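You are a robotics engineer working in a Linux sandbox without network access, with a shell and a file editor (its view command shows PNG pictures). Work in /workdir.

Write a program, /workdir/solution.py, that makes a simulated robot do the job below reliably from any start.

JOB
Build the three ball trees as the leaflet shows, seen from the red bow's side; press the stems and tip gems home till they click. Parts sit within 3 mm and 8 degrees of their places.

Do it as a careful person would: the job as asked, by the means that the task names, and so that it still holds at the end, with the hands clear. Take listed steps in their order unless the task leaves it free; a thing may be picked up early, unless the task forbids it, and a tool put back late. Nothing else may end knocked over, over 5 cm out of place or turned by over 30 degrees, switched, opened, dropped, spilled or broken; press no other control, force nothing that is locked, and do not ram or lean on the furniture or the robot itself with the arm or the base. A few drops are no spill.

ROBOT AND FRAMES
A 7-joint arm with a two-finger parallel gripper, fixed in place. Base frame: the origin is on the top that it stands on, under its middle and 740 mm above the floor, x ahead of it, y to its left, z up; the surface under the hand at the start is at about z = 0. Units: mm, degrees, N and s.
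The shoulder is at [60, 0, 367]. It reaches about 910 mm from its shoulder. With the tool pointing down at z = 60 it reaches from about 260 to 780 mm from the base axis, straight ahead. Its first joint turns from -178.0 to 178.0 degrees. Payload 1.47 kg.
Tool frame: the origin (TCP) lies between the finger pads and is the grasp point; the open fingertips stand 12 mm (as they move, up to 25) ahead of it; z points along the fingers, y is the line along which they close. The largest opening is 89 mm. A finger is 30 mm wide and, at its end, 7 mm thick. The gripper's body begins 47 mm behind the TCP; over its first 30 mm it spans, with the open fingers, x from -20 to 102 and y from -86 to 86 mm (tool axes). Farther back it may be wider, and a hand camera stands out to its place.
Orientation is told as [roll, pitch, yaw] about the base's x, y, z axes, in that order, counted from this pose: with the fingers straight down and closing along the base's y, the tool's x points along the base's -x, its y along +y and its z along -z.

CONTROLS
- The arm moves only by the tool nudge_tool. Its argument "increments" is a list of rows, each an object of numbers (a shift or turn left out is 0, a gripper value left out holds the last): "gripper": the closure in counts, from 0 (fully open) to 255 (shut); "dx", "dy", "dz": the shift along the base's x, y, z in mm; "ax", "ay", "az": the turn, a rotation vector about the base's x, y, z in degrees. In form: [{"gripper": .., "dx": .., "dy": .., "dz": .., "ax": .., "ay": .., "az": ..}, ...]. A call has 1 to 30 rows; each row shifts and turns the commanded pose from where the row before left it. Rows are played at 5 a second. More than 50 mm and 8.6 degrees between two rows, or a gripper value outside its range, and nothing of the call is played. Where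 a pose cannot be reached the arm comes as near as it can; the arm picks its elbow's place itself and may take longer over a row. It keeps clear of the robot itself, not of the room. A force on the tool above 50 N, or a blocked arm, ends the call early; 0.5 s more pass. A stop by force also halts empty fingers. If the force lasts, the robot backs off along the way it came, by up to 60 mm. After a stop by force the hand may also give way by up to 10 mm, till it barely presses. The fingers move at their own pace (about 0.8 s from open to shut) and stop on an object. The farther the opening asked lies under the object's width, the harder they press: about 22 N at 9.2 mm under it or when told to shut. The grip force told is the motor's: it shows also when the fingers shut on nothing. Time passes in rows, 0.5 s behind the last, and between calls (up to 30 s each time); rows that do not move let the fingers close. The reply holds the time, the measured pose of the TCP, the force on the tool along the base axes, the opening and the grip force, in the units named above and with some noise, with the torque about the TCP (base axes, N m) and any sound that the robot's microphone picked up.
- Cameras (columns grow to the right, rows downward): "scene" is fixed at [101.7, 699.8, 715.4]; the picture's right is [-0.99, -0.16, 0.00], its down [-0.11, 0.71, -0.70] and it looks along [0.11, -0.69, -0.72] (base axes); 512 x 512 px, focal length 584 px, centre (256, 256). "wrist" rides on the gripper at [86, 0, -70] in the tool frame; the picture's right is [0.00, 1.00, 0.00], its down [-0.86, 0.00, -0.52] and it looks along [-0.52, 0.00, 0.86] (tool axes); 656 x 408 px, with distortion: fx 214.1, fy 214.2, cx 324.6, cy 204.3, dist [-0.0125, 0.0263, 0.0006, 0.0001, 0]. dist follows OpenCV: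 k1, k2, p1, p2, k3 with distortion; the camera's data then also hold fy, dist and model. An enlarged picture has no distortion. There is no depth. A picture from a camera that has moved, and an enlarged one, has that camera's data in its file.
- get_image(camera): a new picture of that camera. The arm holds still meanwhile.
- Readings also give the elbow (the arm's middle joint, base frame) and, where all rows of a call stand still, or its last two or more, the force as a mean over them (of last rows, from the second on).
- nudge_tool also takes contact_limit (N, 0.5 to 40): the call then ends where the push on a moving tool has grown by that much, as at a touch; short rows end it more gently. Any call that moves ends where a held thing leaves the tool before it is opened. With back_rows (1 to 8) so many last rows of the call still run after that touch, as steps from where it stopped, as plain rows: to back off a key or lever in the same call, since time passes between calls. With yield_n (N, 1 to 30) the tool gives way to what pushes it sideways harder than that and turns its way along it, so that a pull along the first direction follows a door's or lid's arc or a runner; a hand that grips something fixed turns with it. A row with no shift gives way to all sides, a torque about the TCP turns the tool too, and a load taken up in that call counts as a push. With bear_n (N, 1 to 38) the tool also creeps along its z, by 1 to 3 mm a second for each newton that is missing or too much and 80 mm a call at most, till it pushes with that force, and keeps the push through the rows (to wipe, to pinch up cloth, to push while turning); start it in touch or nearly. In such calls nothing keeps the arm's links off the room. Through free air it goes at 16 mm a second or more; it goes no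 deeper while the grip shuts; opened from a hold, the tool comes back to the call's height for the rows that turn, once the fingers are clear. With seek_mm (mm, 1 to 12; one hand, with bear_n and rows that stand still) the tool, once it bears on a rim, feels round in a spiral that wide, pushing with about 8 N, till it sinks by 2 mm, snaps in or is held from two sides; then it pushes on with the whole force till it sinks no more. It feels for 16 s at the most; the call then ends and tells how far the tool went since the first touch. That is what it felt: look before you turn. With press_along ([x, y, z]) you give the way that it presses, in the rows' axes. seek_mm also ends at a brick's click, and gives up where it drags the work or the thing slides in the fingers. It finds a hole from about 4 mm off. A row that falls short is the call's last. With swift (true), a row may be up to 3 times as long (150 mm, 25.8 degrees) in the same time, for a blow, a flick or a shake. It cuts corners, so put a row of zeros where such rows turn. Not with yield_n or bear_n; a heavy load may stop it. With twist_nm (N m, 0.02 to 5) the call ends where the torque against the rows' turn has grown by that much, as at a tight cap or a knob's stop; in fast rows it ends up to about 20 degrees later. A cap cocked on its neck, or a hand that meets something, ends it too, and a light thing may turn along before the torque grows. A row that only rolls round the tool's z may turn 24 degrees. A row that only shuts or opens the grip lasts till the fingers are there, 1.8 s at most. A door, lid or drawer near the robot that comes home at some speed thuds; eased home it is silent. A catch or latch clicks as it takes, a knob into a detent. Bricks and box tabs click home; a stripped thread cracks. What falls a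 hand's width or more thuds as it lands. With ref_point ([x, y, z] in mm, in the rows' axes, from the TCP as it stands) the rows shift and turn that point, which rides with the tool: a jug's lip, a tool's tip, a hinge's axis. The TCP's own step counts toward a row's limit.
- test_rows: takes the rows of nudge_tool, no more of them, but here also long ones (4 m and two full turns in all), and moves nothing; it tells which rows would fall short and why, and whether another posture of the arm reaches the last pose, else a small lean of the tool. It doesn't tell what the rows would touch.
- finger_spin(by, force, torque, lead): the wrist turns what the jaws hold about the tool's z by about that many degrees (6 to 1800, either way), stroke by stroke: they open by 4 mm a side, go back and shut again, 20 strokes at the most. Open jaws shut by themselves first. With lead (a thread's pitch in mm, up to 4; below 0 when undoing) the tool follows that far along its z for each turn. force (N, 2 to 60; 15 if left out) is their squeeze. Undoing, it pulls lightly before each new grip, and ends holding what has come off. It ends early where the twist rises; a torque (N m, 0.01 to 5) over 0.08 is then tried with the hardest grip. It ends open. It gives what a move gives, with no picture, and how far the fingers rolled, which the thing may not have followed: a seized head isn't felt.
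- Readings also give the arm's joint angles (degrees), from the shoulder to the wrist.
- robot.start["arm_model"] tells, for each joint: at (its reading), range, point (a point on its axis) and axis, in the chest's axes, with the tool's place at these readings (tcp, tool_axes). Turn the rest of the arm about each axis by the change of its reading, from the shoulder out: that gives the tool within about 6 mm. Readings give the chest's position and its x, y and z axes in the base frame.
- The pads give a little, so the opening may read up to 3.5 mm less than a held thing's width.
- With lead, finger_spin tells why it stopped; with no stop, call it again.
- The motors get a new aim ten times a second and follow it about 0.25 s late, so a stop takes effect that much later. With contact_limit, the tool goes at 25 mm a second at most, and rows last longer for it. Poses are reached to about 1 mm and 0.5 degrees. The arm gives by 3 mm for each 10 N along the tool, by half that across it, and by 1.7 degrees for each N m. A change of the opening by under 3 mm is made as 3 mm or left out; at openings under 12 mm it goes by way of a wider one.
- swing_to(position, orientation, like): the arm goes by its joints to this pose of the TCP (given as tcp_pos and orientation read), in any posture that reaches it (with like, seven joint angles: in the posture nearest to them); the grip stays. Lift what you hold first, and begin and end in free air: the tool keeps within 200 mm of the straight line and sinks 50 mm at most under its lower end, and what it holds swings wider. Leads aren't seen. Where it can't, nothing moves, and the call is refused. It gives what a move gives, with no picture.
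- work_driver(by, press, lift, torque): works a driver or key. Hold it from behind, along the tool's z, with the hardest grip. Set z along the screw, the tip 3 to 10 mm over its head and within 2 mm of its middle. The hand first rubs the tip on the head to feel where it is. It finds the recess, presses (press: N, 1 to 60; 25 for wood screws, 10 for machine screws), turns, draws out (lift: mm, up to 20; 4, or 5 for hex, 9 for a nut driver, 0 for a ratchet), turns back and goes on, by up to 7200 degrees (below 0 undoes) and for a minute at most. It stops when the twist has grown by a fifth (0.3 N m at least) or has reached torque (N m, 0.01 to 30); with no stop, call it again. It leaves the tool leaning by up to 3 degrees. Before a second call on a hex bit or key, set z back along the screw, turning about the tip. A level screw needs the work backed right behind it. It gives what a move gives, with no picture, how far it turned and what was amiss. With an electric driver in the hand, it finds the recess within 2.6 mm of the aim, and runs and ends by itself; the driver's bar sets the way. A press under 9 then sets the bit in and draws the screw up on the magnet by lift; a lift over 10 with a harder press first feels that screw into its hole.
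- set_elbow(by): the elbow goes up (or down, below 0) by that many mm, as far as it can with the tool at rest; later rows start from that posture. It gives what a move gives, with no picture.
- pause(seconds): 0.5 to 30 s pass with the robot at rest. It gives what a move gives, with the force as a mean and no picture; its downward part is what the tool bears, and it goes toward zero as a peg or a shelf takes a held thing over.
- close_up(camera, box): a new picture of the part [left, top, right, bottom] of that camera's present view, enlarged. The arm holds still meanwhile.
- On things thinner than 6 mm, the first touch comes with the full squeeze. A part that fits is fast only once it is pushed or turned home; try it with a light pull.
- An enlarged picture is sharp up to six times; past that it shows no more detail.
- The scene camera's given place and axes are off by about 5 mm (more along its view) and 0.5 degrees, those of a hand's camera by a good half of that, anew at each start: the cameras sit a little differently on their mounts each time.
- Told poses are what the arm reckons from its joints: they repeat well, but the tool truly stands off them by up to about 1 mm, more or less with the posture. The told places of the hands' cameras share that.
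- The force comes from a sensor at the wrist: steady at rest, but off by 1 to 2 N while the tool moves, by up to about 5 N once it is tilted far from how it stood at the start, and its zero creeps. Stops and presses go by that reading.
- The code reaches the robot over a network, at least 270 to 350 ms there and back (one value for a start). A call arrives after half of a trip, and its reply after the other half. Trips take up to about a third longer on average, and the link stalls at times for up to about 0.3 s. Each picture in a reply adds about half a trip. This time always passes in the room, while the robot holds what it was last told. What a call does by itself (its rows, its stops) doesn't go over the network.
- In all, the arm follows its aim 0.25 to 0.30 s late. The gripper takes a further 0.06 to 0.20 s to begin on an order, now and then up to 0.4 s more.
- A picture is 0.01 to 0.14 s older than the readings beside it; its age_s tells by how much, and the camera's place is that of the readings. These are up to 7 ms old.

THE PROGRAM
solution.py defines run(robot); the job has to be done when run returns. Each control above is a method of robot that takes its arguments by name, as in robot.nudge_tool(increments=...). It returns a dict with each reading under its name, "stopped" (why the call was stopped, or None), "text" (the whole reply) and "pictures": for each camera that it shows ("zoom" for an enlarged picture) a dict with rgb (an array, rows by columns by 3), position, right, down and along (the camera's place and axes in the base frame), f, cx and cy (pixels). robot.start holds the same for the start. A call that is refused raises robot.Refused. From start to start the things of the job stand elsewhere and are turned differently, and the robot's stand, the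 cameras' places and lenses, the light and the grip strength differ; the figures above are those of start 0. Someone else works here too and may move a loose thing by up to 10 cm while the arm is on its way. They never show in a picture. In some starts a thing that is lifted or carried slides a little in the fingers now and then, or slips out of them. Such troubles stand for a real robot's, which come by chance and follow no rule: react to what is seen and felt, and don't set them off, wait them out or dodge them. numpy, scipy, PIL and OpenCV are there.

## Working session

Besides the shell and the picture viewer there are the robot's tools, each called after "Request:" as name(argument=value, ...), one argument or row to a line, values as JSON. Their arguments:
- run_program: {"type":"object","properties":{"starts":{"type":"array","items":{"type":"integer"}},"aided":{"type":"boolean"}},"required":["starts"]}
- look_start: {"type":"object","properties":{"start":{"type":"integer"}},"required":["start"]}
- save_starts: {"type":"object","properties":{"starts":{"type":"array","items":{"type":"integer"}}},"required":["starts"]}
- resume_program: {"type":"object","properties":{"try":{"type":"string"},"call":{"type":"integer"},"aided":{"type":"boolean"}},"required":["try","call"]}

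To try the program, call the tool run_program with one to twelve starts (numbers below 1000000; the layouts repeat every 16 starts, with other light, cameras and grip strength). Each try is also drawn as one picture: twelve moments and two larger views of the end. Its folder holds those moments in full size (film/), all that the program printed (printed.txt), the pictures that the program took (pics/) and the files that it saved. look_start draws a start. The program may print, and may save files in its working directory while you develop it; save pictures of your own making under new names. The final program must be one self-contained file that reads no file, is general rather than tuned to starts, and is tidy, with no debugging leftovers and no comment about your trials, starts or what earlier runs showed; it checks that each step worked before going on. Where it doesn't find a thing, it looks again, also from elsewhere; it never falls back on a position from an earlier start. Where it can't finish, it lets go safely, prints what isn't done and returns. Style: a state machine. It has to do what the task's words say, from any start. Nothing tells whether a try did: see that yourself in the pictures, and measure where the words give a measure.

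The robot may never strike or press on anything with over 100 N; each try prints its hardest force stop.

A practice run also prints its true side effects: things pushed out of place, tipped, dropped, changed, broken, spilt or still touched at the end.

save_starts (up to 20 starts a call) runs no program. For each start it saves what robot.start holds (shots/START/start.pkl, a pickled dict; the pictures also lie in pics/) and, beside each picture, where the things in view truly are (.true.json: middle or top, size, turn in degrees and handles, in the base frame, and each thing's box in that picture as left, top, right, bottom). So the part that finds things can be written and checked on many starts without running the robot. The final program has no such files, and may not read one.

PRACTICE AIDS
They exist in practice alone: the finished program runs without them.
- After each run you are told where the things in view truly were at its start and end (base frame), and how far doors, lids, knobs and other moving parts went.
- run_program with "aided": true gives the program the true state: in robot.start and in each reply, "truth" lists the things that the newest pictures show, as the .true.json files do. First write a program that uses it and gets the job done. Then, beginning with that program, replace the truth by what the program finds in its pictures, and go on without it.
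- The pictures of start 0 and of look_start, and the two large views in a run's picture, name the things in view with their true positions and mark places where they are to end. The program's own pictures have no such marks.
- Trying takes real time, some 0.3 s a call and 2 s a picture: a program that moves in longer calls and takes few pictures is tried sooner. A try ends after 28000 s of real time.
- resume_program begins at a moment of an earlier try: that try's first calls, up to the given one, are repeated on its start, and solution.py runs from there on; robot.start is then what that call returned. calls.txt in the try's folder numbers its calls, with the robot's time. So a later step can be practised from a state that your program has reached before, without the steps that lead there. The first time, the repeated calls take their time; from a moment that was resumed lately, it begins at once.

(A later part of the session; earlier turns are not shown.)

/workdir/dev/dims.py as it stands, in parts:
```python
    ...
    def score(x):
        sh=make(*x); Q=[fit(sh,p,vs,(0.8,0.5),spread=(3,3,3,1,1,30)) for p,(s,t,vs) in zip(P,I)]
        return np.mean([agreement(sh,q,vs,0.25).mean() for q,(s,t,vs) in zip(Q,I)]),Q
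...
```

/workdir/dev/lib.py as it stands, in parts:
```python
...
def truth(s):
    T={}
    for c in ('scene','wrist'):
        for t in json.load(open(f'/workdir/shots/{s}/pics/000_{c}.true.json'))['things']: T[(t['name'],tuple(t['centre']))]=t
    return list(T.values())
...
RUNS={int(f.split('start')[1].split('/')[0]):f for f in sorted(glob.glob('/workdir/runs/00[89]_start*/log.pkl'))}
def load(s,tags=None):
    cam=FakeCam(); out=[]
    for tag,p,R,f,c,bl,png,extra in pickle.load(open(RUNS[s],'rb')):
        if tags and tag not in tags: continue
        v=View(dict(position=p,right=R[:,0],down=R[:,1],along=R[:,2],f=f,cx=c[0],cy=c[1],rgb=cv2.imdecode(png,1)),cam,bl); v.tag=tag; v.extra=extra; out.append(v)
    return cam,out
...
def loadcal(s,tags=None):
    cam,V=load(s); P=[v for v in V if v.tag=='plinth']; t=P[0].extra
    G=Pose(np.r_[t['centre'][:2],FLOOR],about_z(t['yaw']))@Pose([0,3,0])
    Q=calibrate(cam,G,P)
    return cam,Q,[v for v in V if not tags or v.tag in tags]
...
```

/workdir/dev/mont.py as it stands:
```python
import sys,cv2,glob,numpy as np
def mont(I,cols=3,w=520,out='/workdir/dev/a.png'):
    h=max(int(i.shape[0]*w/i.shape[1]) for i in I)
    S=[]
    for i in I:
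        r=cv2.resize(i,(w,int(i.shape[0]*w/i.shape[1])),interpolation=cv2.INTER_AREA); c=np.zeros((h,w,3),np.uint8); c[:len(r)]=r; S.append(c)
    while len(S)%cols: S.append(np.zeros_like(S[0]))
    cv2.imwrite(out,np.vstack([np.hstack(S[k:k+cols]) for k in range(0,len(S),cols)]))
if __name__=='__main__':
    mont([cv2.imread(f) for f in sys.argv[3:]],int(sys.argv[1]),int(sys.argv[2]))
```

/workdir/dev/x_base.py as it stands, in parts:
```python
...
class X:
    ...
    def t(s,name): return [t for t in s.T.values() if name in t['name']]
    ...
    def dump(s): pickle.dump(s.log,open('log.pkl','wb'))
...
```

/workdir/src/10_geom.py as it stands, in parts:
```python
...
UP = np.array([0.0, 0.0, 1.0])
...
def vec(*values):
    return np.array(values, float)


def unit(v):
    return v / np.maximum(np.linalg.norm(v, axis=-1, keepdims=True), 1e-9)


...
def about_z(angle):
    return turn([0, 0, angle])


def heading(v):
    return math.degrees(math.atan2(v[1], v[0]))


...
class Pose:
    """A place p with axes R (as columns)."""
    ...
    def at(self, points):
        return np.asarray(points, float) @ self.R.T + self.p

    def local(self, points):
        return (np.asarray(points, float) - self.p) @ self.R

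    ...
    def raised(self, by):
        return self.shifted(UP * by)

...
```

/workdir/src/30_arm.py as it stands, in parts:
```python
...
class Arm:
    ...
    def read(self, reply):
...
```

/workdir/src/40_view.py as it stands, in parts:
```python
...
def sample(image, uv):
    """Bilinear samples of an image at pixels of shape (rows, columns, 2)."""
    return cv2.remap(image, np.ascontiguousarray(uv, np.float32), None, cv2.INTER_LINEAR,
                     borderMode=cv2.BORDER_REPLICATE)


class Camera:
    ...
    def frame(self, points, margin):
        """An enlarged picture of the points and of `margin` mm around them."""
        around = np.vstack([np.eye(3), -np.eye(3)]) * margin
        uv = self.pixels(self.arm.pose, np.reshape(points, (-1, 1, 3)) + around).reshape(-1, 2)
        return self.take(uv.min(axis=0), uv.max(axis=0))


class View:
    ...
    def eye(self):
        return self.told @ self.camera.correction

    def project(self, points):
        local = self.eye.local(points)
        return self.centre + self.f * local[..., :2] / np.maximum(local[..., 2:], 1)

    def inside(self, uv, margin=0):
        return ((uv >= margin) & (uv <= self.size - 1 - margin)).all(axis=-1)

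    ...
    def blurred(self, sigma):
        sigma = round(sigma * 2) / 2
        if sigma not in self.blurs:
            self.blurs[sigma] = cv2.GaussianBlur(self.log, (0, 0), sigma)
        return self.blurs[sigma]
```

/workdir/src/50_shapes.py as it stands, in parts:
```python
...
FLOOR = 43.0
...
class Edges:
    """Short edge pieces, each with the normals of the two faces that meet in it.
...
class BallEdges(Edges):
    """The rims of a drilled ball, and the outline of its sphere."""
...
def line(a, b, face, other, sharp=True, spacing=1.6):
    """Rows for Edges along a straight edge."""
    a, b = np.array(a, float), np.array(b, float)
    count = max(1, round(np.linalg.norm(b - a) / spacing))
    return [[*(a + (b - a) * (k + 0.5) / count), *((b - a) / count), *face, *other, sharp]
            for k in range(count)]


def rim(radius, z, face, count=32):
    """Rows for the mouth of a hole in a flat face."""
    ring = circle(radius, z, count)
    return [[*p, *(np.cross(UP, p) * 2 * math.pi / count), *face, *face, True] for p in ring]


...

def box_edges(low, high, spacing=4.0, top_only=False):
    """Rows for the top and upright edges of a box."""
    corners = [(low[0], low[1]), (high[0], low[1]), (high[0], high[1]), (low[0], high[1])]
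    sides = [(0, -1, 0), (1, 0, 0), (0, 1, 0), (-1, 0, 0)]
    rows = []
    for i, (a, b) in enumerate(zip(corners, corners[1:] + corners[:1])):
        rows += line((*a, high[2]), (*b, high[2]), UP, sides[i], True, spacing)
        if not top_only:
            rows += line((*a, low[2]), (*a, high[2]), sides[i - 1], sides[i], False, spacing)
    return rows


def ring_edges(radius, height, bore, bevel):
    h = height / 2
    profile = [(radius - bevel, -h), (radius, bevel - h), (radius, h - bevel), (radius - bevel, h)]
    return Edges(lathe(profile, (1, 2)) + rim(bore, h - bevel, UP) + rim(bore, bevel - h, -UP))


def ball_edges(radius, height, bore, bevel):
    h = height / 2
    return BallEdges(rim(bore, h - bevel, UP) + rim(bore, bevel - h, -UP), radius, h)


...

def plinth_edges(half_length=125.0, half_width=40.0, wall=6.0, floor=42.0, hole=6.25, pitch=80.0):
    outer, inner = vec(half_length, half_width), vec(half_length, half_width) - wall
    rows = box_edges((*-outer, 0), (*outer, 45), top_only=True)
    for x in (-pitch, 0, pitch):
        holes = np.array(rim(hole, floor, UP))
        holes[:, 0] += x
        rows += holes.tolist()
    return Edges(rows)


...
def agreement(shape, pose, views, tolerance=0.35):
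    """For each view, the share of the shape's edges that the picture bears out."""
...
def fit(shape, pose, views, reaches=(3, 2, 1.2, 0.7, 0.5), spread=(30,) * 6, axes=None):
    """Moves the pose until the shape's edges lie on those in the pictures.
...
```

View /workdir/dev/a.png

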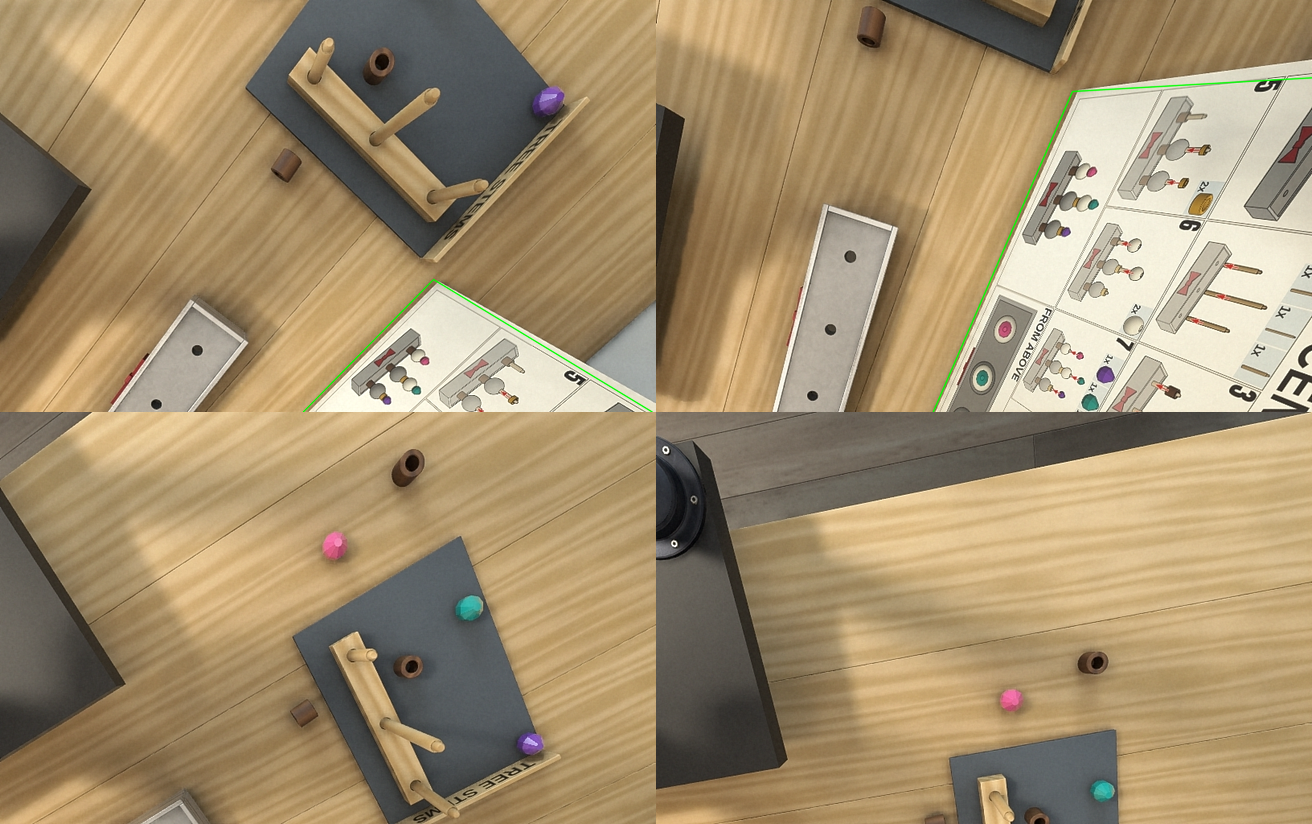

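```bash
cd /workdir; cat > src/60_survey.py <<'E'
# --------------------------------------------------------------------------
# Finding things in the pictures from above
# --------------------------------------------------------------------------

# Colours as (middle, spread) of log red/green, log blue/green and log
# brightness, all counted from those of the bench's wood.
WOOD = ((0, 0, -0.1), (0.07, 0.08, 0.7))
GREY = ((-0.14, 0.26, 0), (0.06, 0.08, 0.45))
PAPER = ((-0.14, 0.24, 0.3), (0.06, 0.08, 0.35))
SLATE = ((-0.25, 0.40, -0.65), (0.07, 0.09, 0.4))
RED = ((0.6, 0.3, -0.6), (0.25, 0.15, 0.6))


def tones(log):
    return np.stack([log[..., 0] - log[..., 1], log[..., 2] - log[..., 1], log.mean(axis=-1)], -1)


def wood_tone(views):
    """The commonest warm colour in the pictures."""
    pixels = np.concatenate([tones(view.blurred(1.5)[::6, ::6]).reshape(-1, 3) for view in views])
    warmth = pixels[:, 0] - pixels[:, 1]
    low, high = np.percentile(warmth, (55, 95))
    return np.median(pixels[(warmth > low) & (warmth < high)], axis=0)


def likeness(tone, colour):
    middle, spread = colour
    return np.exp(-0.5 * (((tone - middle) / spread) ** 2).sum(axis=-1))


class Map:
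    """Pictures laid onto level planes, on a grid in the base frame."""

    def __init__(self, views, wood, low, high, step):
        self.views, self.wood, self.step = views, wood, step
        self.grid = np.stack(np.meshgrid(*(np.arange(a, b, step) for a, b in zip(low, high)),
                                         indexing='ij'), -1)
        self.planes = {}

    def plane(self, z):
        """For each picture that shows it: the plane's colours and how far to trust them."""
        if z not in self.planes:
            points = np.dstack([self.grid, np.full(self.grid.shape[:2], float(z))])
            self.planes[z] = []
            for view in self.views:
                uv = view.project(points)
                trust = view.inside(uv) * np.maximum(unit(view.eye.p - points)[..., 2], 0) ** 12
                if trust.any():
                    tone = tones(sample(view.blurred(1), uv)) - self.wood
                    self.planes[z].append((np.float32(tone), np.float32(trust)))
        return self.planes[z]

    def mean(self, z, measure):
        layers = self.plane(z)
        return np.float32(sum(measure(tone) * trust for tone, trust in layers)
                          / (sum(trust for _, trust in layers) + 1e-4))

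    def share(self, z, colour):
        return self.mean(z, lambda tone: likeness(tone, colour))

    def points(self, z):
        return np.dstack([self.grid, np.full(self.grid.shape[:2], float(z))])

    def peaks(self, score, apart, least):
        """The cells of the score's local maxima, best first."""
        top = ndimage.maximum_filter(score, 2 * round(apart / self.step) + 1)
        cells = np.argwhere((score == top) & (score > least))
        return sorted(map(tuple, cells), key=lambda cell: -score[cell])

    def search(self, terms, yaws, apart):
        """Poses, best first, at which a pattern fits.

        A term is a layer and the boxes (x0, x1, y0, y1, weight) over which it is averaged.
        """
        reach = max(math.hypot(max(map(abs, box[:2])), max(map(abs, box[2:4])))
                    for _, boxes in terms for box in boxes)
        steps = np.arange(-round(reach / self.step), round(reach / self.step) + 1) * self.step
        offsets = np.stack(np.meshgrid(steps, steps, indexing='ij'), -1)
        scores = []
        for yaw in yaws:
            x, y = np.moveaxis(offsets @ about_z(yaw)[:2, :2], -1, 0)
            scores.append(0)
            for layer, boxes in terms:
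                masks = [(x > x0) & (x < x1) & (y > y0) & (y < y1) for x0, x1, y0, y1, _ in boxes]
                pattern = sum(box[4] * mask / max(mask.sum(), 1) for box, mask in zip(boxes, masks))
                scores[-1] += cv2.filter2D(layer, -1, np.float32(pattern),
                                           borderType=cv2.BORDER_CONSTANT)
        best, which = np.max(scores, axis=0), np.argmax(scores, axis=0)
        return [(best[cell], Pose([*self.grid[cell], 0], about_z(yaws[which[cell]])))
                for cell in self.peaks(best, apart, 0.2)]


def border(x, y, width, weight):
    """Boxes for Map.search all round a rectangle of half sizes x and y."""
    return [(-x, x, y, y + width, weight / 4), (-x, x, -y - width, -y, weight / 4),
            (x, x + width, -y, y, weight / 4), (-x - width, -x, -y, y, weight / 4)]


LEVEL = (12, 12, 0.01, 0.01, 0.01, 4)
WIDE = (9, 6, 4, 2.5, 1.5)


def find_plinths(chart):
    grey = chart.share(FLOOR, GREY)
    terms = [(grey, [(-125, 125, -40, 40, 1)] + border(127, 42, 16, -1))]
    return [fit(PLINTH, pose.raised(FLOOR), chart.views, WIDE, LEVEL)
            for _, pose in chart.search(terms, np.arange(0, 180, 3), 60)[:3]]


def find_leaflet(chart):
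    """The middle of the leaflet's bottom edge, y toward its back, or None."""
    paper = chart.share(10, PAPER) - chart.share(10, WOOD)
    boxes = [(-210, 210, 0, 24, 0.5), (-210, 210, -24, 0, -0.5), (-210, 210, 24, 140, 0.3),
             (-240, -214, 0, 30, -0.1), (214, 240, 0, 30, -0.1)]
    for _, pose in chart.search([(paper, boxes)], np.arange(0, 360, 3), 200)[:3]:
        if pose.R[:, 1] @ unit(pose.p) > 0.3:
            return fit(LEAFLET, pose, chart.views, (14, *WIDE), LEVEL)
    return None


def find_boards(chart):
    """The two boards, y toward their label walls."""
    slate, wood = chart.share(8, SLATE), chart.share(8, WOOD)
    terms = [(slate - wood, [(-100, 100, -135, 135, 0.3)] + border(84, 119, 16, 0.4)
              + border(100, 135, 16, -0.4))]
    boards = []
    for _, pose in chart.search(terms, np.arange(0, 180, 3), 150)[:2]:
        boards.append(fit(BOARD, pose, chart.views, WIDE, LEVEL))
    return boards


E
python3 - <<'E'
s=open('src/50_shapes.py').read()
a=s.index('def plinth_edges('); b=s.index('# ---',a)
s=s[:a]+'''def leaflet_edges(slope=62):
    face, up = vec(0, -math.sin(math.radians(slope)), math.cos(math.radians(slope))), \\
        vec(0, math.cos(math.radians(slope)), math.sin(math.radians(slope)))
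    left, right = vec(-210, 0, 1), vec(210, 0, 1)
    return Edges([row for a, b in ((left, right), (left, left + up * 150), (right, right + up * 150))
                  for row in line(a, b, face, face, True, 6)])


PLINTH = Edges(box_edges((-124.7, -39.6), (124.7, 39.6), 2.5) + box_edges((-119.5, -34.5), (119.5, 34.5), 2))
BOARD = Edges(box_edges((-100, -135), (100, 135), 8, 6))
LEAFLET = leaflet_edges()


'''+s[b:]
a=s.index('def box_edges('); b=s.index('def ring_edges')
s=s[:a]+'''def box_edges(low, high, z, spacing=4.0):
    """Rows for the top edges of a box."""
    corners = [(low[0], low[1], z), (high[0], low[1], z), (high[0], high[1], z), (low[0], high[1], z)]
    return [row for a, b in zip(corners, corners[1:] + corners[:1])
            for row in line(a, b, UP, UP, True, spacing)]


'''+s[b:]
open('src/50_shapes.py','w').write(s)
E
cd dev; cat > t.py <<'E'
from lib import *
acc={}; B={}
for s in RUNS:
    cam,Q,V=loadcal(s,['survey']); c=cam.correction; cam.correction=Pose([0,0,0]); t0=time.time()
    wood=wood_tone(V); ch=Map(V,wood,(-200,-850),(850,850),4)
    P=find_plinths(ch); L=find_leaflet(ch); t1=time.time(); cam.correction=c
    ch=Map(V,wood,(-200,-850),(850,850),4); bs=find_boards(ch); L=fit(LEAFLET,L,V,WIDE,LEVEL)
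    ag=lambda sh,p: np.sort(agreement(sh,p,V,1))[-2:].mean().round(2)
    print(s,round(t1-t0,1),round(time.time()-t1,1),'pl',Q.local(P[0].p),[ag(PLINTH,p) for p in P],'leaf',L.at((0,96.5,0))[:2].round(),round(heading(L.R[:,0])),[ag(leaflet_edges(a),L) for a in(60,62,64)],[(b.p[:2].round(),round(heading(b.R[:,0])),ag(BOARD,b)) for b in bs])
    B[s]=(bs,L)
pickle.dump({s:([(b.p,b.R) for b in bs],(L.p,L.R)) for s,(bs,L) in B.items()},open('boards.pkl','wb'))
E
python3 t.py | sed 's/np.float64//g;s/array//g'
```

```text
0 1.9 0.9 pl [-2.23 -2.03  0.7 ] [(0.65), (0.12), (0.11)] leaf [567. -47.] -93 [(0.87), (0.93), (0.9)] [(([318., 291.]), 90, (0.86)), (([ 313., -410.]), 102, (0.73))]
1 1.7 0.8 pl [-0.43 -1.31 -0.1 ] [(0.78), (0.06), (0.19)] leaf [578. 175.] -90 [(0.87), (0.92), (0.89)] [(([317., 485.]), 88, (0.74)), (([ 317., -229.]), 90, (0.81))]
10 1.9 0.8 pl [-0.6   0.07  0.08] [(0.83), (0.07), (0.05)] leaf [583. 128.] -91 [(0.85), (0.93), (0.91)] [(([ 316., -182.]), 89, (0.77)), (([317., 539.]), 90, (0.65))]
11 1.9 0.8 pl [-3.51  1.46 -0.06] [(0.37), (0.03), (0.05)] leaf [ 573. -228.] -130 [(0.88), (0.94), (0.92)] [(([640., 192.]), 45, (0.69)), (([ 146., -323.]), 51, (0.83))]
13 1.9 0.8 pl [-2.23 -0.13 -0.64] [(0.61), (0.06), (0.03)] leaf [567. 154.] -86 [(0.92), (0.92), (0.88)] [(([316., 538.]), 90, (0.81)), (([ 316., -178.]), 90, (0.76))]
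14 1.8 0.8 pl [-5.66  3.91 -0.23] [(0.5), (0.06), (0.05)] leaf [545. 137.] -88 [(0.8), (0.8), (0.77)] [(([317., 490.]), 90, (0.78)), (([ 324., -218.]), 92, (0.82))]
15 1.8 0.8 pl [-1.6   0.95  0.4 ] [(0.58), (0.21), (0.07)] leaf [ 618. -201.] -135 [(0.87), (0.86), (0.85)] [(([643., 192.]), 46, (0.67)), (([ 134., -320.]), 44, (0.82))]
2 1.7 0.7 pl [ 2.65 -2.17 -0.08] [(0.25), (0.08), (0.05)] leaf [550. 144.] -86 [(0.88), (0.92), (0.88)] [(([ 318., -231.]), 90, (0.87)), (([318., 489.]), 90, (0.8))]
3 1.5 0.7 pl [-0.51 -0.8  -0.34] [(0.76), (0.04), (0.15)] leaf [556.  96.] -91 [(0.86), (0.89), (0.9)] [(([317., 441.]), 90, (0.77)), (([ 335., -261.]), 98, (0.81))]
4 1.7 0.8 pl [ 0.79 -0.71  0.17] [(0.9), (0.02), (0.22)] leaf [574.  92.] -93 [(0.85), (0.9), (0.89)] [(([317., 439.]), 90, (0.83)), (([ 316., -280.]), 90, (0.79))]
6 1.8 0.8 pl [ 3.68 -4.82 -0.41] [(0.48), (0.07), (0.07)] leaf [539. 194.] -87 [(0.87), (0.94), (0.93)] [(([ 320., -162.]), 85, (0.8)), (([317., 537.]), 90, (0.73))]
7 1.8 0.8 pl [-1.53 -0.79  0.07] [(0.71), (0.01), (0.07)] leaf [576. 173.] -91 [(0.87), (0.93), (0.89)] [(([319., 489.]), 90, (0.75)), (([ 319., -230.]), 90, (0.89))]
8 1.8 0.8 pl [-2.6  -0.72  0.02] [(0.68), (0.06), (0.03)] leaf [493. 199.] -90 [(0.89), (0.94), (0.89)] [(([ 269., -225.]), 95, (0.92)), (([268., 540.]), 90, (0.66))]
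```

```bash
cd /workdir/dev; cat > t.py <<'E'
from lib import *
B=pickle.load(open('boards.pkl','rb')); acc={}
pl=[]
for s in RUNS:
    cam,Q,V=loadcal(s,['survey']); L=Pose(*B[s][1]); tall=np.array([t for t in truth(s) if 'tall' in t['name']][0]['centre'])
    for p,R in B[s][0]:
        b=Pose(p,R)
        if b.R[:,1]@L.R[:,1]<0: b=b@Pose([0,0,0],about_z(180))
        kind='stem' if np.linalg.norm((b.p-tall)[:2])<100 else 'ball'
        if kind=='stem': print(s,[b.local(t['centre']).round(1) for t in truth(s) if t['name'].endswith('stem')])
        for z in ((28,36) if kind=='stem' else (20,36)):
            F=b.raised(z); ims=[];ws=[]
            for v in V:
                x,y=(np.arange(-h,h+.25,.5) for h in (120,160)); g=F.at(np.stack(np.meshgrid(x,-y,[0.]),-1)[:,:,0]); uv=v.project(g)
                ims.append(sample(v.rgb,uv)); ws.append((v.inside(uv)*unit(v.eye.p-g)[...,2]**6)[...,None])
            acc.setdefault((kind,z),[]).append(sum(i*w for i,w in zip(ims,ws))/(sum(ws)+1e-6))
    F=Pose([0,0,101]); ims=[];ws=[]
    for v in V:
        x,y=np.arange(-200,280,1.),np.arange(-200,200,1.); g=np.stack(np.meshgrid(y,x,[101.]),-1)[:,:,0]; uv=v.project(g)
        ims.append(sample(v.rgb,uv)); ws.append((v.inside(uv)*unit(v.eye.p-g)[...,2]**6)[...,None])
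    im=(sum(i*w for i,w in zip(ims,ws))/(sum(ws)+1e-6))[:,:,::-1].astype(np.uint8).copy(); cv2.rectangle(im,(70,65),(340,415),(0,255,0)); pl.append(im)
out=[]
for k in sorted(acc):
    im=np.median(acc[k],0)[:,:,::-1].astype(np.uint8).copy()
    for x in range(-100,101,20): cv2.line(im,(240+2*x,0),(240+2*x,12 if x else 24),(0,0,255))
    for y in range(-140,141,20): cv2.line(im,(0,320-2*y),(12 if y else 24,320-2*y),(0,0,255))
    out.append(im)
mont([out[0],out[2],out[3]],3,481); mont(pl[1:],6,240,'/workdir/dev/b.png')
E
python3 t.py | sed 's/np.float64//g;s/array//g'
```

```text
0 [([ 55.8, -84.5,  53. ]), ([55.8,  0.5, 84. ]), ([55.8, 85.5, 65. ])]
1 [([ 54.6, -84. ,  53. ]), ([54.5,  1. , 84. ]), ([55.3, 86.1, 65. ])]
10 [([ 54. , -83.7,  53. ]), ([53.8,  1.3, 84. ]), ([53.6, 86.3, 65. ])]
11 [([ 53.8, -83.7,  53. ]), ([53.8,  1.2, 84. ]), ([53.9, 86. , 65. ])]
13 [([ 53.3, -82.7,  53. ]), ([53.2,  2.3, 84. ]), ([53.1, 87.3, 65. ])]
14 [([ 54.7, -83.5,  53. ]), ([54.5,  1.5, 84. ]), ([54.5, 86.5, 65. ])]
15 [([ 54.9, -85.7,  53. ]), ([55.7, -0.8, 84. ]), ([56.5, 84. , 65. ])]
2 [([ 54.2, -85.2,  53. ]), ([54.3, -0.2, 84. ]), ([54.5, 84.8, 65. ])]
3 [([ 55.5, -84.4,  53. ]), ([55.7,  0.6, 84. ]), ([55.9, 85.6, 65. ])]
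4 [([ 54.6, -83.4,  53. ]), ([54.4,  1.6, 84. ]), ([54.2, 86.6, 65. ])]
6 [([ 52. , -83.9,  53. ]), ([51.9,  1.1, 84. ]), ([51.8, 86.1, 65. ])]
7 [([ 54.3, -85.8,  53. ]), ([54.1, -0.8, 84. ]), ([53.9, 84.2, 65. ])]
8 [([ 54.9, -85. ,  53. ]), ([55.,  0., 84.]), ([55.1, 85. , 65. ])]
```

View /workdir/dev/a.png

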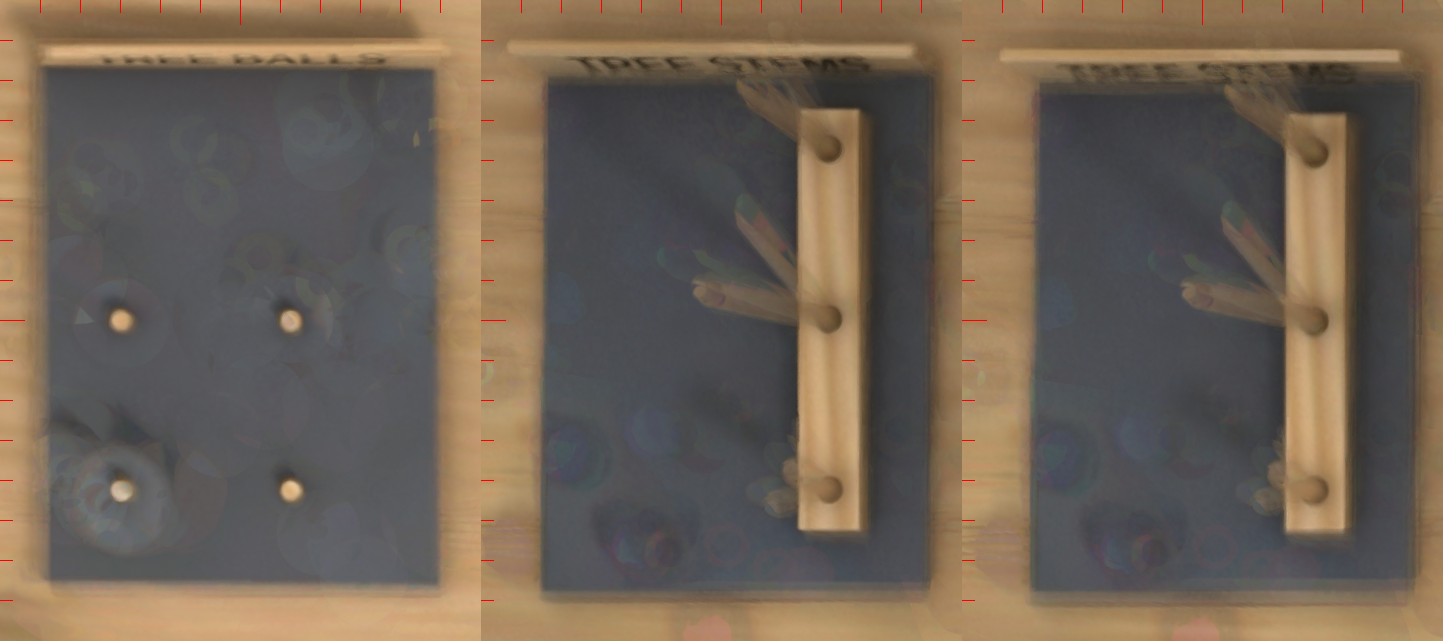

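View /workdir/dev/b.png

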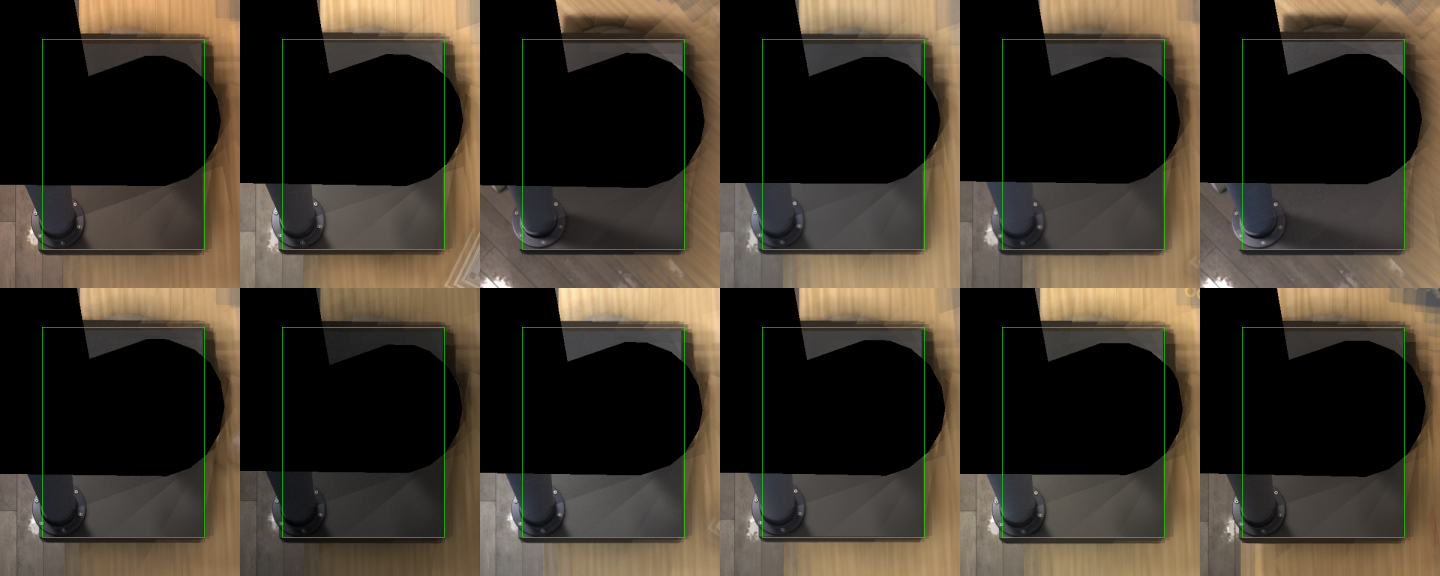

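```bash
cd /workdir
cd dev; cat > t.py <<'E'
from lib import *
B=pickle.load(open('boards.pkl','rb'))
COL={'sleeve':(((0.10,0.08,-0.8),(0.06,0.07,0.35)),12,16),'bead':(((0.06,-0.45,-0.3),(0.1,0.18,0.6)),12,14),
'white':(((-0.14,0.24,0.3),(0.06,0.08,0.3)),21,24),'silver':(((-0.14,0.26,-0.1),(0.06,0.08,0.35)),26,29),
'pink':(((0.54,0.58,-0.2),(0.2,0.18,0.6)),12,16),'teal':(((-1.0,0.25,-0.5),(0.35,0.18,0.6)),12,16),'purple':(((0.19,0.9,-0.4),(0.13,0.25,0.6)),12,16)}
def disc(r0,r1,step):
    n=int(r1/step)+1; d=np.hypot(*np.mgrid[-n:n+1,-n:n+1])*step; m=(d>=r0)&(d<r1); return np.float32(m/m.sum())
sl=[]
for s in RUNS:
    cam,Q,V=loadcal(s,['survey']); L=Pose(*B[s][1]); T=truth(s); t0=time.time()
    ch=Map(V,wood_tone(V),(-200,-850),(850,850),3)
    sl.append(np.median([np.median(sample(tones(v.log),v.project(Pose(*B[s][0][0]).at([[x,y,8] for x in(-80,0,80) for y in (-100,-50,50,100)]))[None])[0],0) for v in V if v.inside(v.project(B[s][0][0][0]),80)],0)-ch.wood)
    line=f'{s} '
    for k,(col,r,z) in COL.items():
        z=15 if r<15 else 27
        sh=ch.share(z,col); sc=cv2.filter2D(sh,-1,disc(0,r,3)-disc(r+3,r+10,3))
        pts=ch.points(z); l=L.local(pts); q=Q.local(pts)
        sc[(np.abs(l[...,0])<215)&(l[...,1]>0)]=0; sc[(np.abs(q[...,0])<125)&(np.abs(q[...,1])<40)]=0; sc[l[...,1]>60]=0
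        line+=f'| {k[:3]} '
        n={'sleeve':3,'bead':2,'white':2,'silver':2}.get(k,1)
        for c in ch.peaks(sc,12,0.05)[:n+1]:
            p=pts[c]; t=min(T,key=lambda t:np.linalg.norm((t['centre']-p)[:2])); d=np.linalg.norm((t['centre']-p)[:2])
            ok=d<15 and (k in t['name'] or 'gem' in t['name'] and n==1)
            line+=f'{sc[c]:.2f}'+(f':{d:.0f} ' if ok else ('x'+t['name'].split()[-2][:2]+' ' if d<15 else 'X '))
    print(line)
print(np.array(sl).T,time.time()-t0)
E
python3 t.py
```

```text
Traceback (most recent call last):
  File "/workdir/dev/t.py", line 16, in <module>
    sh=ch.share(z,col); sc=cv2.filter2D(sh,-1,disc(0,r,3)-disc(r+3,r+10,3))
                                              ~~~~~~~~~~~^~~~~~~~~~~~~~~~~
ValueError: operands could not be broadcast together with shapes (11,11) (17,17) 
```

```bash
cd /workdir/dev; sed -i 's/n=int(r1\/step)+1; d=/n=13; d=/' t.py; python3 t.py
```

```text
0 | sle 0.58:3 0.49:2 0.30:1 0.11X | bea 0.58:2 0.54:1 | whi 0.73:1 0.70:1 0.41xsi | sil 0.52:6 0.49:3 0.34X | pin 0.82:1 | tea 0.72:2 | pur 0.66:4 
1 | sle 0.37:1 0.35:1 0.23:1 0.08X | bea 0.57:0 0.55:2 | whi 0.65:4 0.56:3 0.34xsi | sil 0.49:4 0.48:1 0.47X | pin 0.71:1 | tea 0.68:2 | pur 0.76:3 0.07X 
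10 | sle 0.45:1 0.43:2 0.42:4 0.10X | bea 0.38:1 0.29:1 0.05xme | whi 0.52:1 0.52:1 0.47xsi | sil 0.48:4 0.48:3 0.43X | pin 0.86:1 | tea 0.62:3 | pur 0.76:3 
11 | sle 0.48:3 0.48:2 0.40:10 0.11X | bea 0.62:1 0.61:1 | whi 0.70:2 0.67:3 0.50xsi | sil 0.48:1 0.46:4 0.34X | pin 0.82:3 | tea 0.75:2 | pur 0.81:1 
13 | sle 0.46:3 0.43:1 0.36:4 0.08X | bea 0.57:3 0.55:1 | whi 0.75:2 0.70:2 0.44xsi | sil 0.53:4 0.51:5 0.48X | pin 0.73:3 | tea 0.46:4 | pur 0.73:4 
14 | sle 0.43:10 0.43:5 0.43:6 0.33:1 | bea 0.59:1 0.54:0 | whi 0.73:1 0.71:1 0.49xsi | sil 0.47:2 0.44:4 0.37X | pin 0.73:1 | tea 0.75:2 | pur 0.82:3 0.06X 
15 | sle 0.50:3 0.45:0 0.43:5 0.10X | bea 0.57:3 0.48:2 | whi 0.69:1 0.45xsi 0.43xsi | sil 0.48:2 0.45:1 0.34X | pin 0.82:2 | tea 0.64:4 | pur 0.82:4 
2 | sle 0.44:2 0.41:8 0.40:2 0.10X | bea 0.56:4 0.46:1 | whi 0.69:3 0.68:0 0.53xsi | sil 0.49:7 0.48:5 0.42X | pin 0.82:1 0.05:4 | tea 0.83:1 | pur 0.83:1 
3 | sle 0.41:1 0.40:4 0.39:11 0.10X | bea 0.58:3 0.49:3 | whi 0.70:1 0.69:3 0.40xsi | sil 0.51:2 0.49:1 0.31X | pin 0.79:3 | tea 0.68:5 | pur 0.85:5 
4 | sle 0.45:2 0.43:1 0.43:6 0.10X | bea 0.55:2 0.47:3 | whi 0.77:4 0.72:2 0.53xsi | sil 0.51:2 0.51:1 0.38X | pin 0.78:3 | tea 0.69:2 | pur 0.79:1 
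6 | sle 0.39:1 0.37:2 0.37:0 0.07X | bea 0.62:1 0.55:1 | whi 0.73:1 0.72:2 0.41xsi | sil 0.64X 0.50:1 0.50:4 | pin 0.79:4 | tea 0.71:5 | pur 0.85:5 
7 | sle 0.42:4 0.33:5 0.33:4 0.09X | bea 0.42:1 0.41:2 | whi 0.63:1 0.57X 0.50xsi | sil 0.57:0 0.48:1 0.45X | pin 0.79:1 | tea 0.67:4 | pur 0.66:4 
8 | sle 0.40:2 0.37:4 0.25:8 0.07X | bea 0.60:3 0.54:3 | whi 0.69:1 0.69:2 0.39xsi | sil 0.50:2 0.49:4 0.32X | pin 0.86:5 | tea 0.73:6 | pur 0.75:3 
[[-0.21 -0.24 -0.21 -0.2  -0.21 -0.22 -0.2  -0.21 -0.21 -0.21 -0.2  -0.23 -0.21]
 [ 0.33  0.38  0.34  0.33  0.33  0.36  0.33  0.34  0.35  0.34  0.33  0.36  0.35]
 [-0.59 -0.69 -0.33 -0.62 -0.49 -0.56 -0.59 -0.34 -0.71 -0.78 -0.5  -0.69 -0.37]] 1.1675899028778076
```

```bash
cd /workdir/dev; cat > t.py <<'E'
from lib import *
B=pickle.load(open('boards.pkl','rb'))
def disc(r0,r1,step):
    n=13; d=np.hypot(*np.mgrid[-n:n+1,-n:n+1])*step; m=(d>=r0)&(d<r1); return np.float32(m/m.sum())
SH={'white':(ball_edges(21,37,6.6,.8),21,((-0.14,0.24,0.3),(0.06,0.08,0.3))),'silver':(ball_edges(26,48,6.6,.8),26,((-0.14,0.26,-0.1),(0.06,0.08,0.35)))}
for s in RUNS:
    cam,Q,V=loadcal(s,['survey']); L=Pose(*B[s][1]); T=truth(s); t0=time.time()
    ch=Map(V,wood_tone(V),(-200,-850),(850,850),3); line=f'{s} '
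    for k,(shape,r,col) in SH.items():
        shape=BallEdges(rim(6,0,UP,1),r,99); z=27
        sh=ch.share(z,col); sc=cv2.filter2D(sh,-1,disc(0,r,3)-disc(r+3,r+10,3))
        pts=ch.points(z); l=L.local(pts); q=Q.local(pts)
        sc[(np.abs(l[...,0])<215)&(l[...,1]>0)]=0; sc[(np.abs(q[...,0])<125)&(np.abs(q[...,1])<40)]=0; sc[l[...,1]>60]=0
        line+=f'| {k[:3]} '
        for c in ch.peaks(sc,12,0.25)[:5]:
            p=pts[c]; vs=[v for v in V if v.inside(v.project(p),25)]
            f=fit(shape,Pose(p),vs,(6,4,2.5,1.5),(8,8,8,.1,.1,.1)); a=agreement(shape,f,vs,.8).mean() if vs else 0
            t=min(T,key=lambda t:np.linalg.norm((t['centre']-p)[:2])); d=np.linalg.norm((t['centre']-f.p))
            ok=d<15 and (k in t['name'])
            line+=f'{sc[c]:.2f}/{a:.2f}'+(f':{d:.0f} ' if ok else ('x ' if d<15 else f'X({p[0]:.0f},{p[1]:.0f}) '))
    print(line)
print([(t['name'],t['centre']) for t in truth(15) if 'ball' in t['name']])
E
python3 t.py
```

```text
0 | whi 0.73/0.76:1 0.70/0.69:6 0.41/0.39x 0.40/0.40X(418,-427) | sil 0.52/0.71:1 0.49/0.74:1 0.34/0.00X(-188,152) 0.30/0.00X(-116,-421) 
1 | whi 0.65/0.80:2 0.56/0.75:2 0.34/0.30x 0.32/0.34x | sil 0.49/0.72:3 0.48/0.66:2 0.47/0.00X(463,-673) 0.28/0.00X(-113,-343) 0.27/0.21X(-116,230) 
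10 | whi 0.52/0.80:2 0.52/0.84:2 0.47/0.28x 0.37/0.40x 0.30/0.00X(526,-619) | sil 0.48/0.71:1 0.48/0.73:2 0.43/0.00X(97,-850) 0.36/0.00X(-119,-421) 0.35/0.00X(-200,83) 
11 | whi 0.70/0.95:3 0.67/0.78:2 0.50/0.39x 0.47/0.24x 0.35/0.00X(-17,-781) | sil 0.48/0.82:2 0.46/0.82:3 0.34/0.00X(-32,-775) 0.26/0.00X(-131,-790) 
13 | whi 0.75/0.79:4 0.70/0.76:4 0.44/0.22x 0.43/0.34x 0.29/0.21X(577,-517) | sil 0.53/0.71:3 0.51/0.64:4 0.48/0.00X(94,-850) 0.36/0.00X(-119,755) 0.35/0.00X(514,-622) 
14 | whi 0.73/0.87:3 0.71/0.88:4 0.49/0.30x 0.40/0.32x 0.31/0.00X(457,-703) | sil 0.47/0.55:1 0.44/0.80:3 0.37/0.00X(481,-670) 0.29/0.00X(-119,-430) 0.28/0.13X(-188,86) 
15 | whi 0.69/0.78:2 0.45/0.33x 0.43/0.28x 0.32/0.00X(-32,-772) 0.31/0.07X(-80,-727) | sil 0.48/0.72:2 0.45/0.81:2 0.34/0.00X(-38,-769) 
2 | whi 0.69/0.86:2 0.68/0.82:2 0.53/0.36x 0.41/0.40x 0.28/0.00X(457,-700) | sil 0.49/0.63:2 0.48/0.72:2 0.42/0.00X(466,-673) 0.31/0.00X(-119,-439) 0.31/0.00X(-119,-415) 
3 | whi 0.70/0.81:3 0.69/0.79:3 0.40/0.43x 0.40/0.34X(397,-184) 0.27/0.00X(451,-703) | sil 0.51/0.79:3 0.49/0.73:3 0.31/0.17X(-194,89) 0.30/0.00X(427,-715) 0.30/0.00X(-113,-373) 
4 | whi 0.77/0.73:3 0.72/0.81:3 0.53/0.24x 0.50/0.37x 0.33/0.00X(445,-706) | sil 0.51/0.67:3 0.51/0.82:2 0.38/0.00X(421,-718) 0.36/0.00X(-116,-367) 0.33/0.00X(-122,-421) 
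6 | whi 0.73/0.82:3 0.72/0.84:2 0.41/0.39x 0.37/0.28x 0.26/0.00X(541,-619) | sil 0.64/0.00X(103,-850) 0.50/0.86:2 0.50/0.76:3 0.38/0.00X(526,-625) 0.27/0.35x 
7 | whi 0.63/0.73:1 0.57/0.67X(118,-307) 0.50/0.39x 0.42/0.27x 0.28/0.00X(460,-670) | sil 0.57/0.57:1 0.48/0.74:1 0.45/0.00X(463,-673) 0.28/0.00X(-116,755) 0.28/0.21X(-119,230) 
8 | whi 0.69/0.68:2 0.69/0.71:2 0.39/0.35x 0.39/0.38x | sil 0.50/0.74:2 0.49/0.75:2 0.32/0.00X(91,-820) 0.30/0.00X(-200,86) 
[('drilled silver ball', [116.0, -215.0, 32.0]), ('drilled white ball', [223.0, -276.0, 27.0]), ('drilled silver ball', [94.0, -410.0, 32.0])]
```

```bash
cd /workdir/dev; cat >> lib.py <<'E'
def mosaic(V,z,step=2.,centre=(330,0),half=(760,480)):
    F=Pose([*centre,z],about_z(90))
    x,y=(np.arange(-h,h+step/2,step) for h in half); g=F.at(np.stack(np.meshgrid(-x,y,[0.]),-1)[:,:,0])
    acc=np.zeros(g.shape[:2]+(3,),np.float32); best=np.zeros(g.shape[:2])
    for v in V:
        uv=v.project(g); w=v.inside(uv)*unit(v.eye.p-g)[...,2]
        m=w>best; acc[m]=sample(v.rgb,uv)[m]; best[m]=w[m]
    return acc[:,:,::-1].astype(np.uint8)
E
cat > t.py <<'E'
from lib import *
cam,V=load(15,['survey']); mont([mosaic(V,20,centre=(250,0),half=(800,560))],1,801)
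E
python3 t.py; grep -o "drilled white ball middle [^t]*" /workdir/runs/009_start15/*.txt | head
```

```text
(no output)
```

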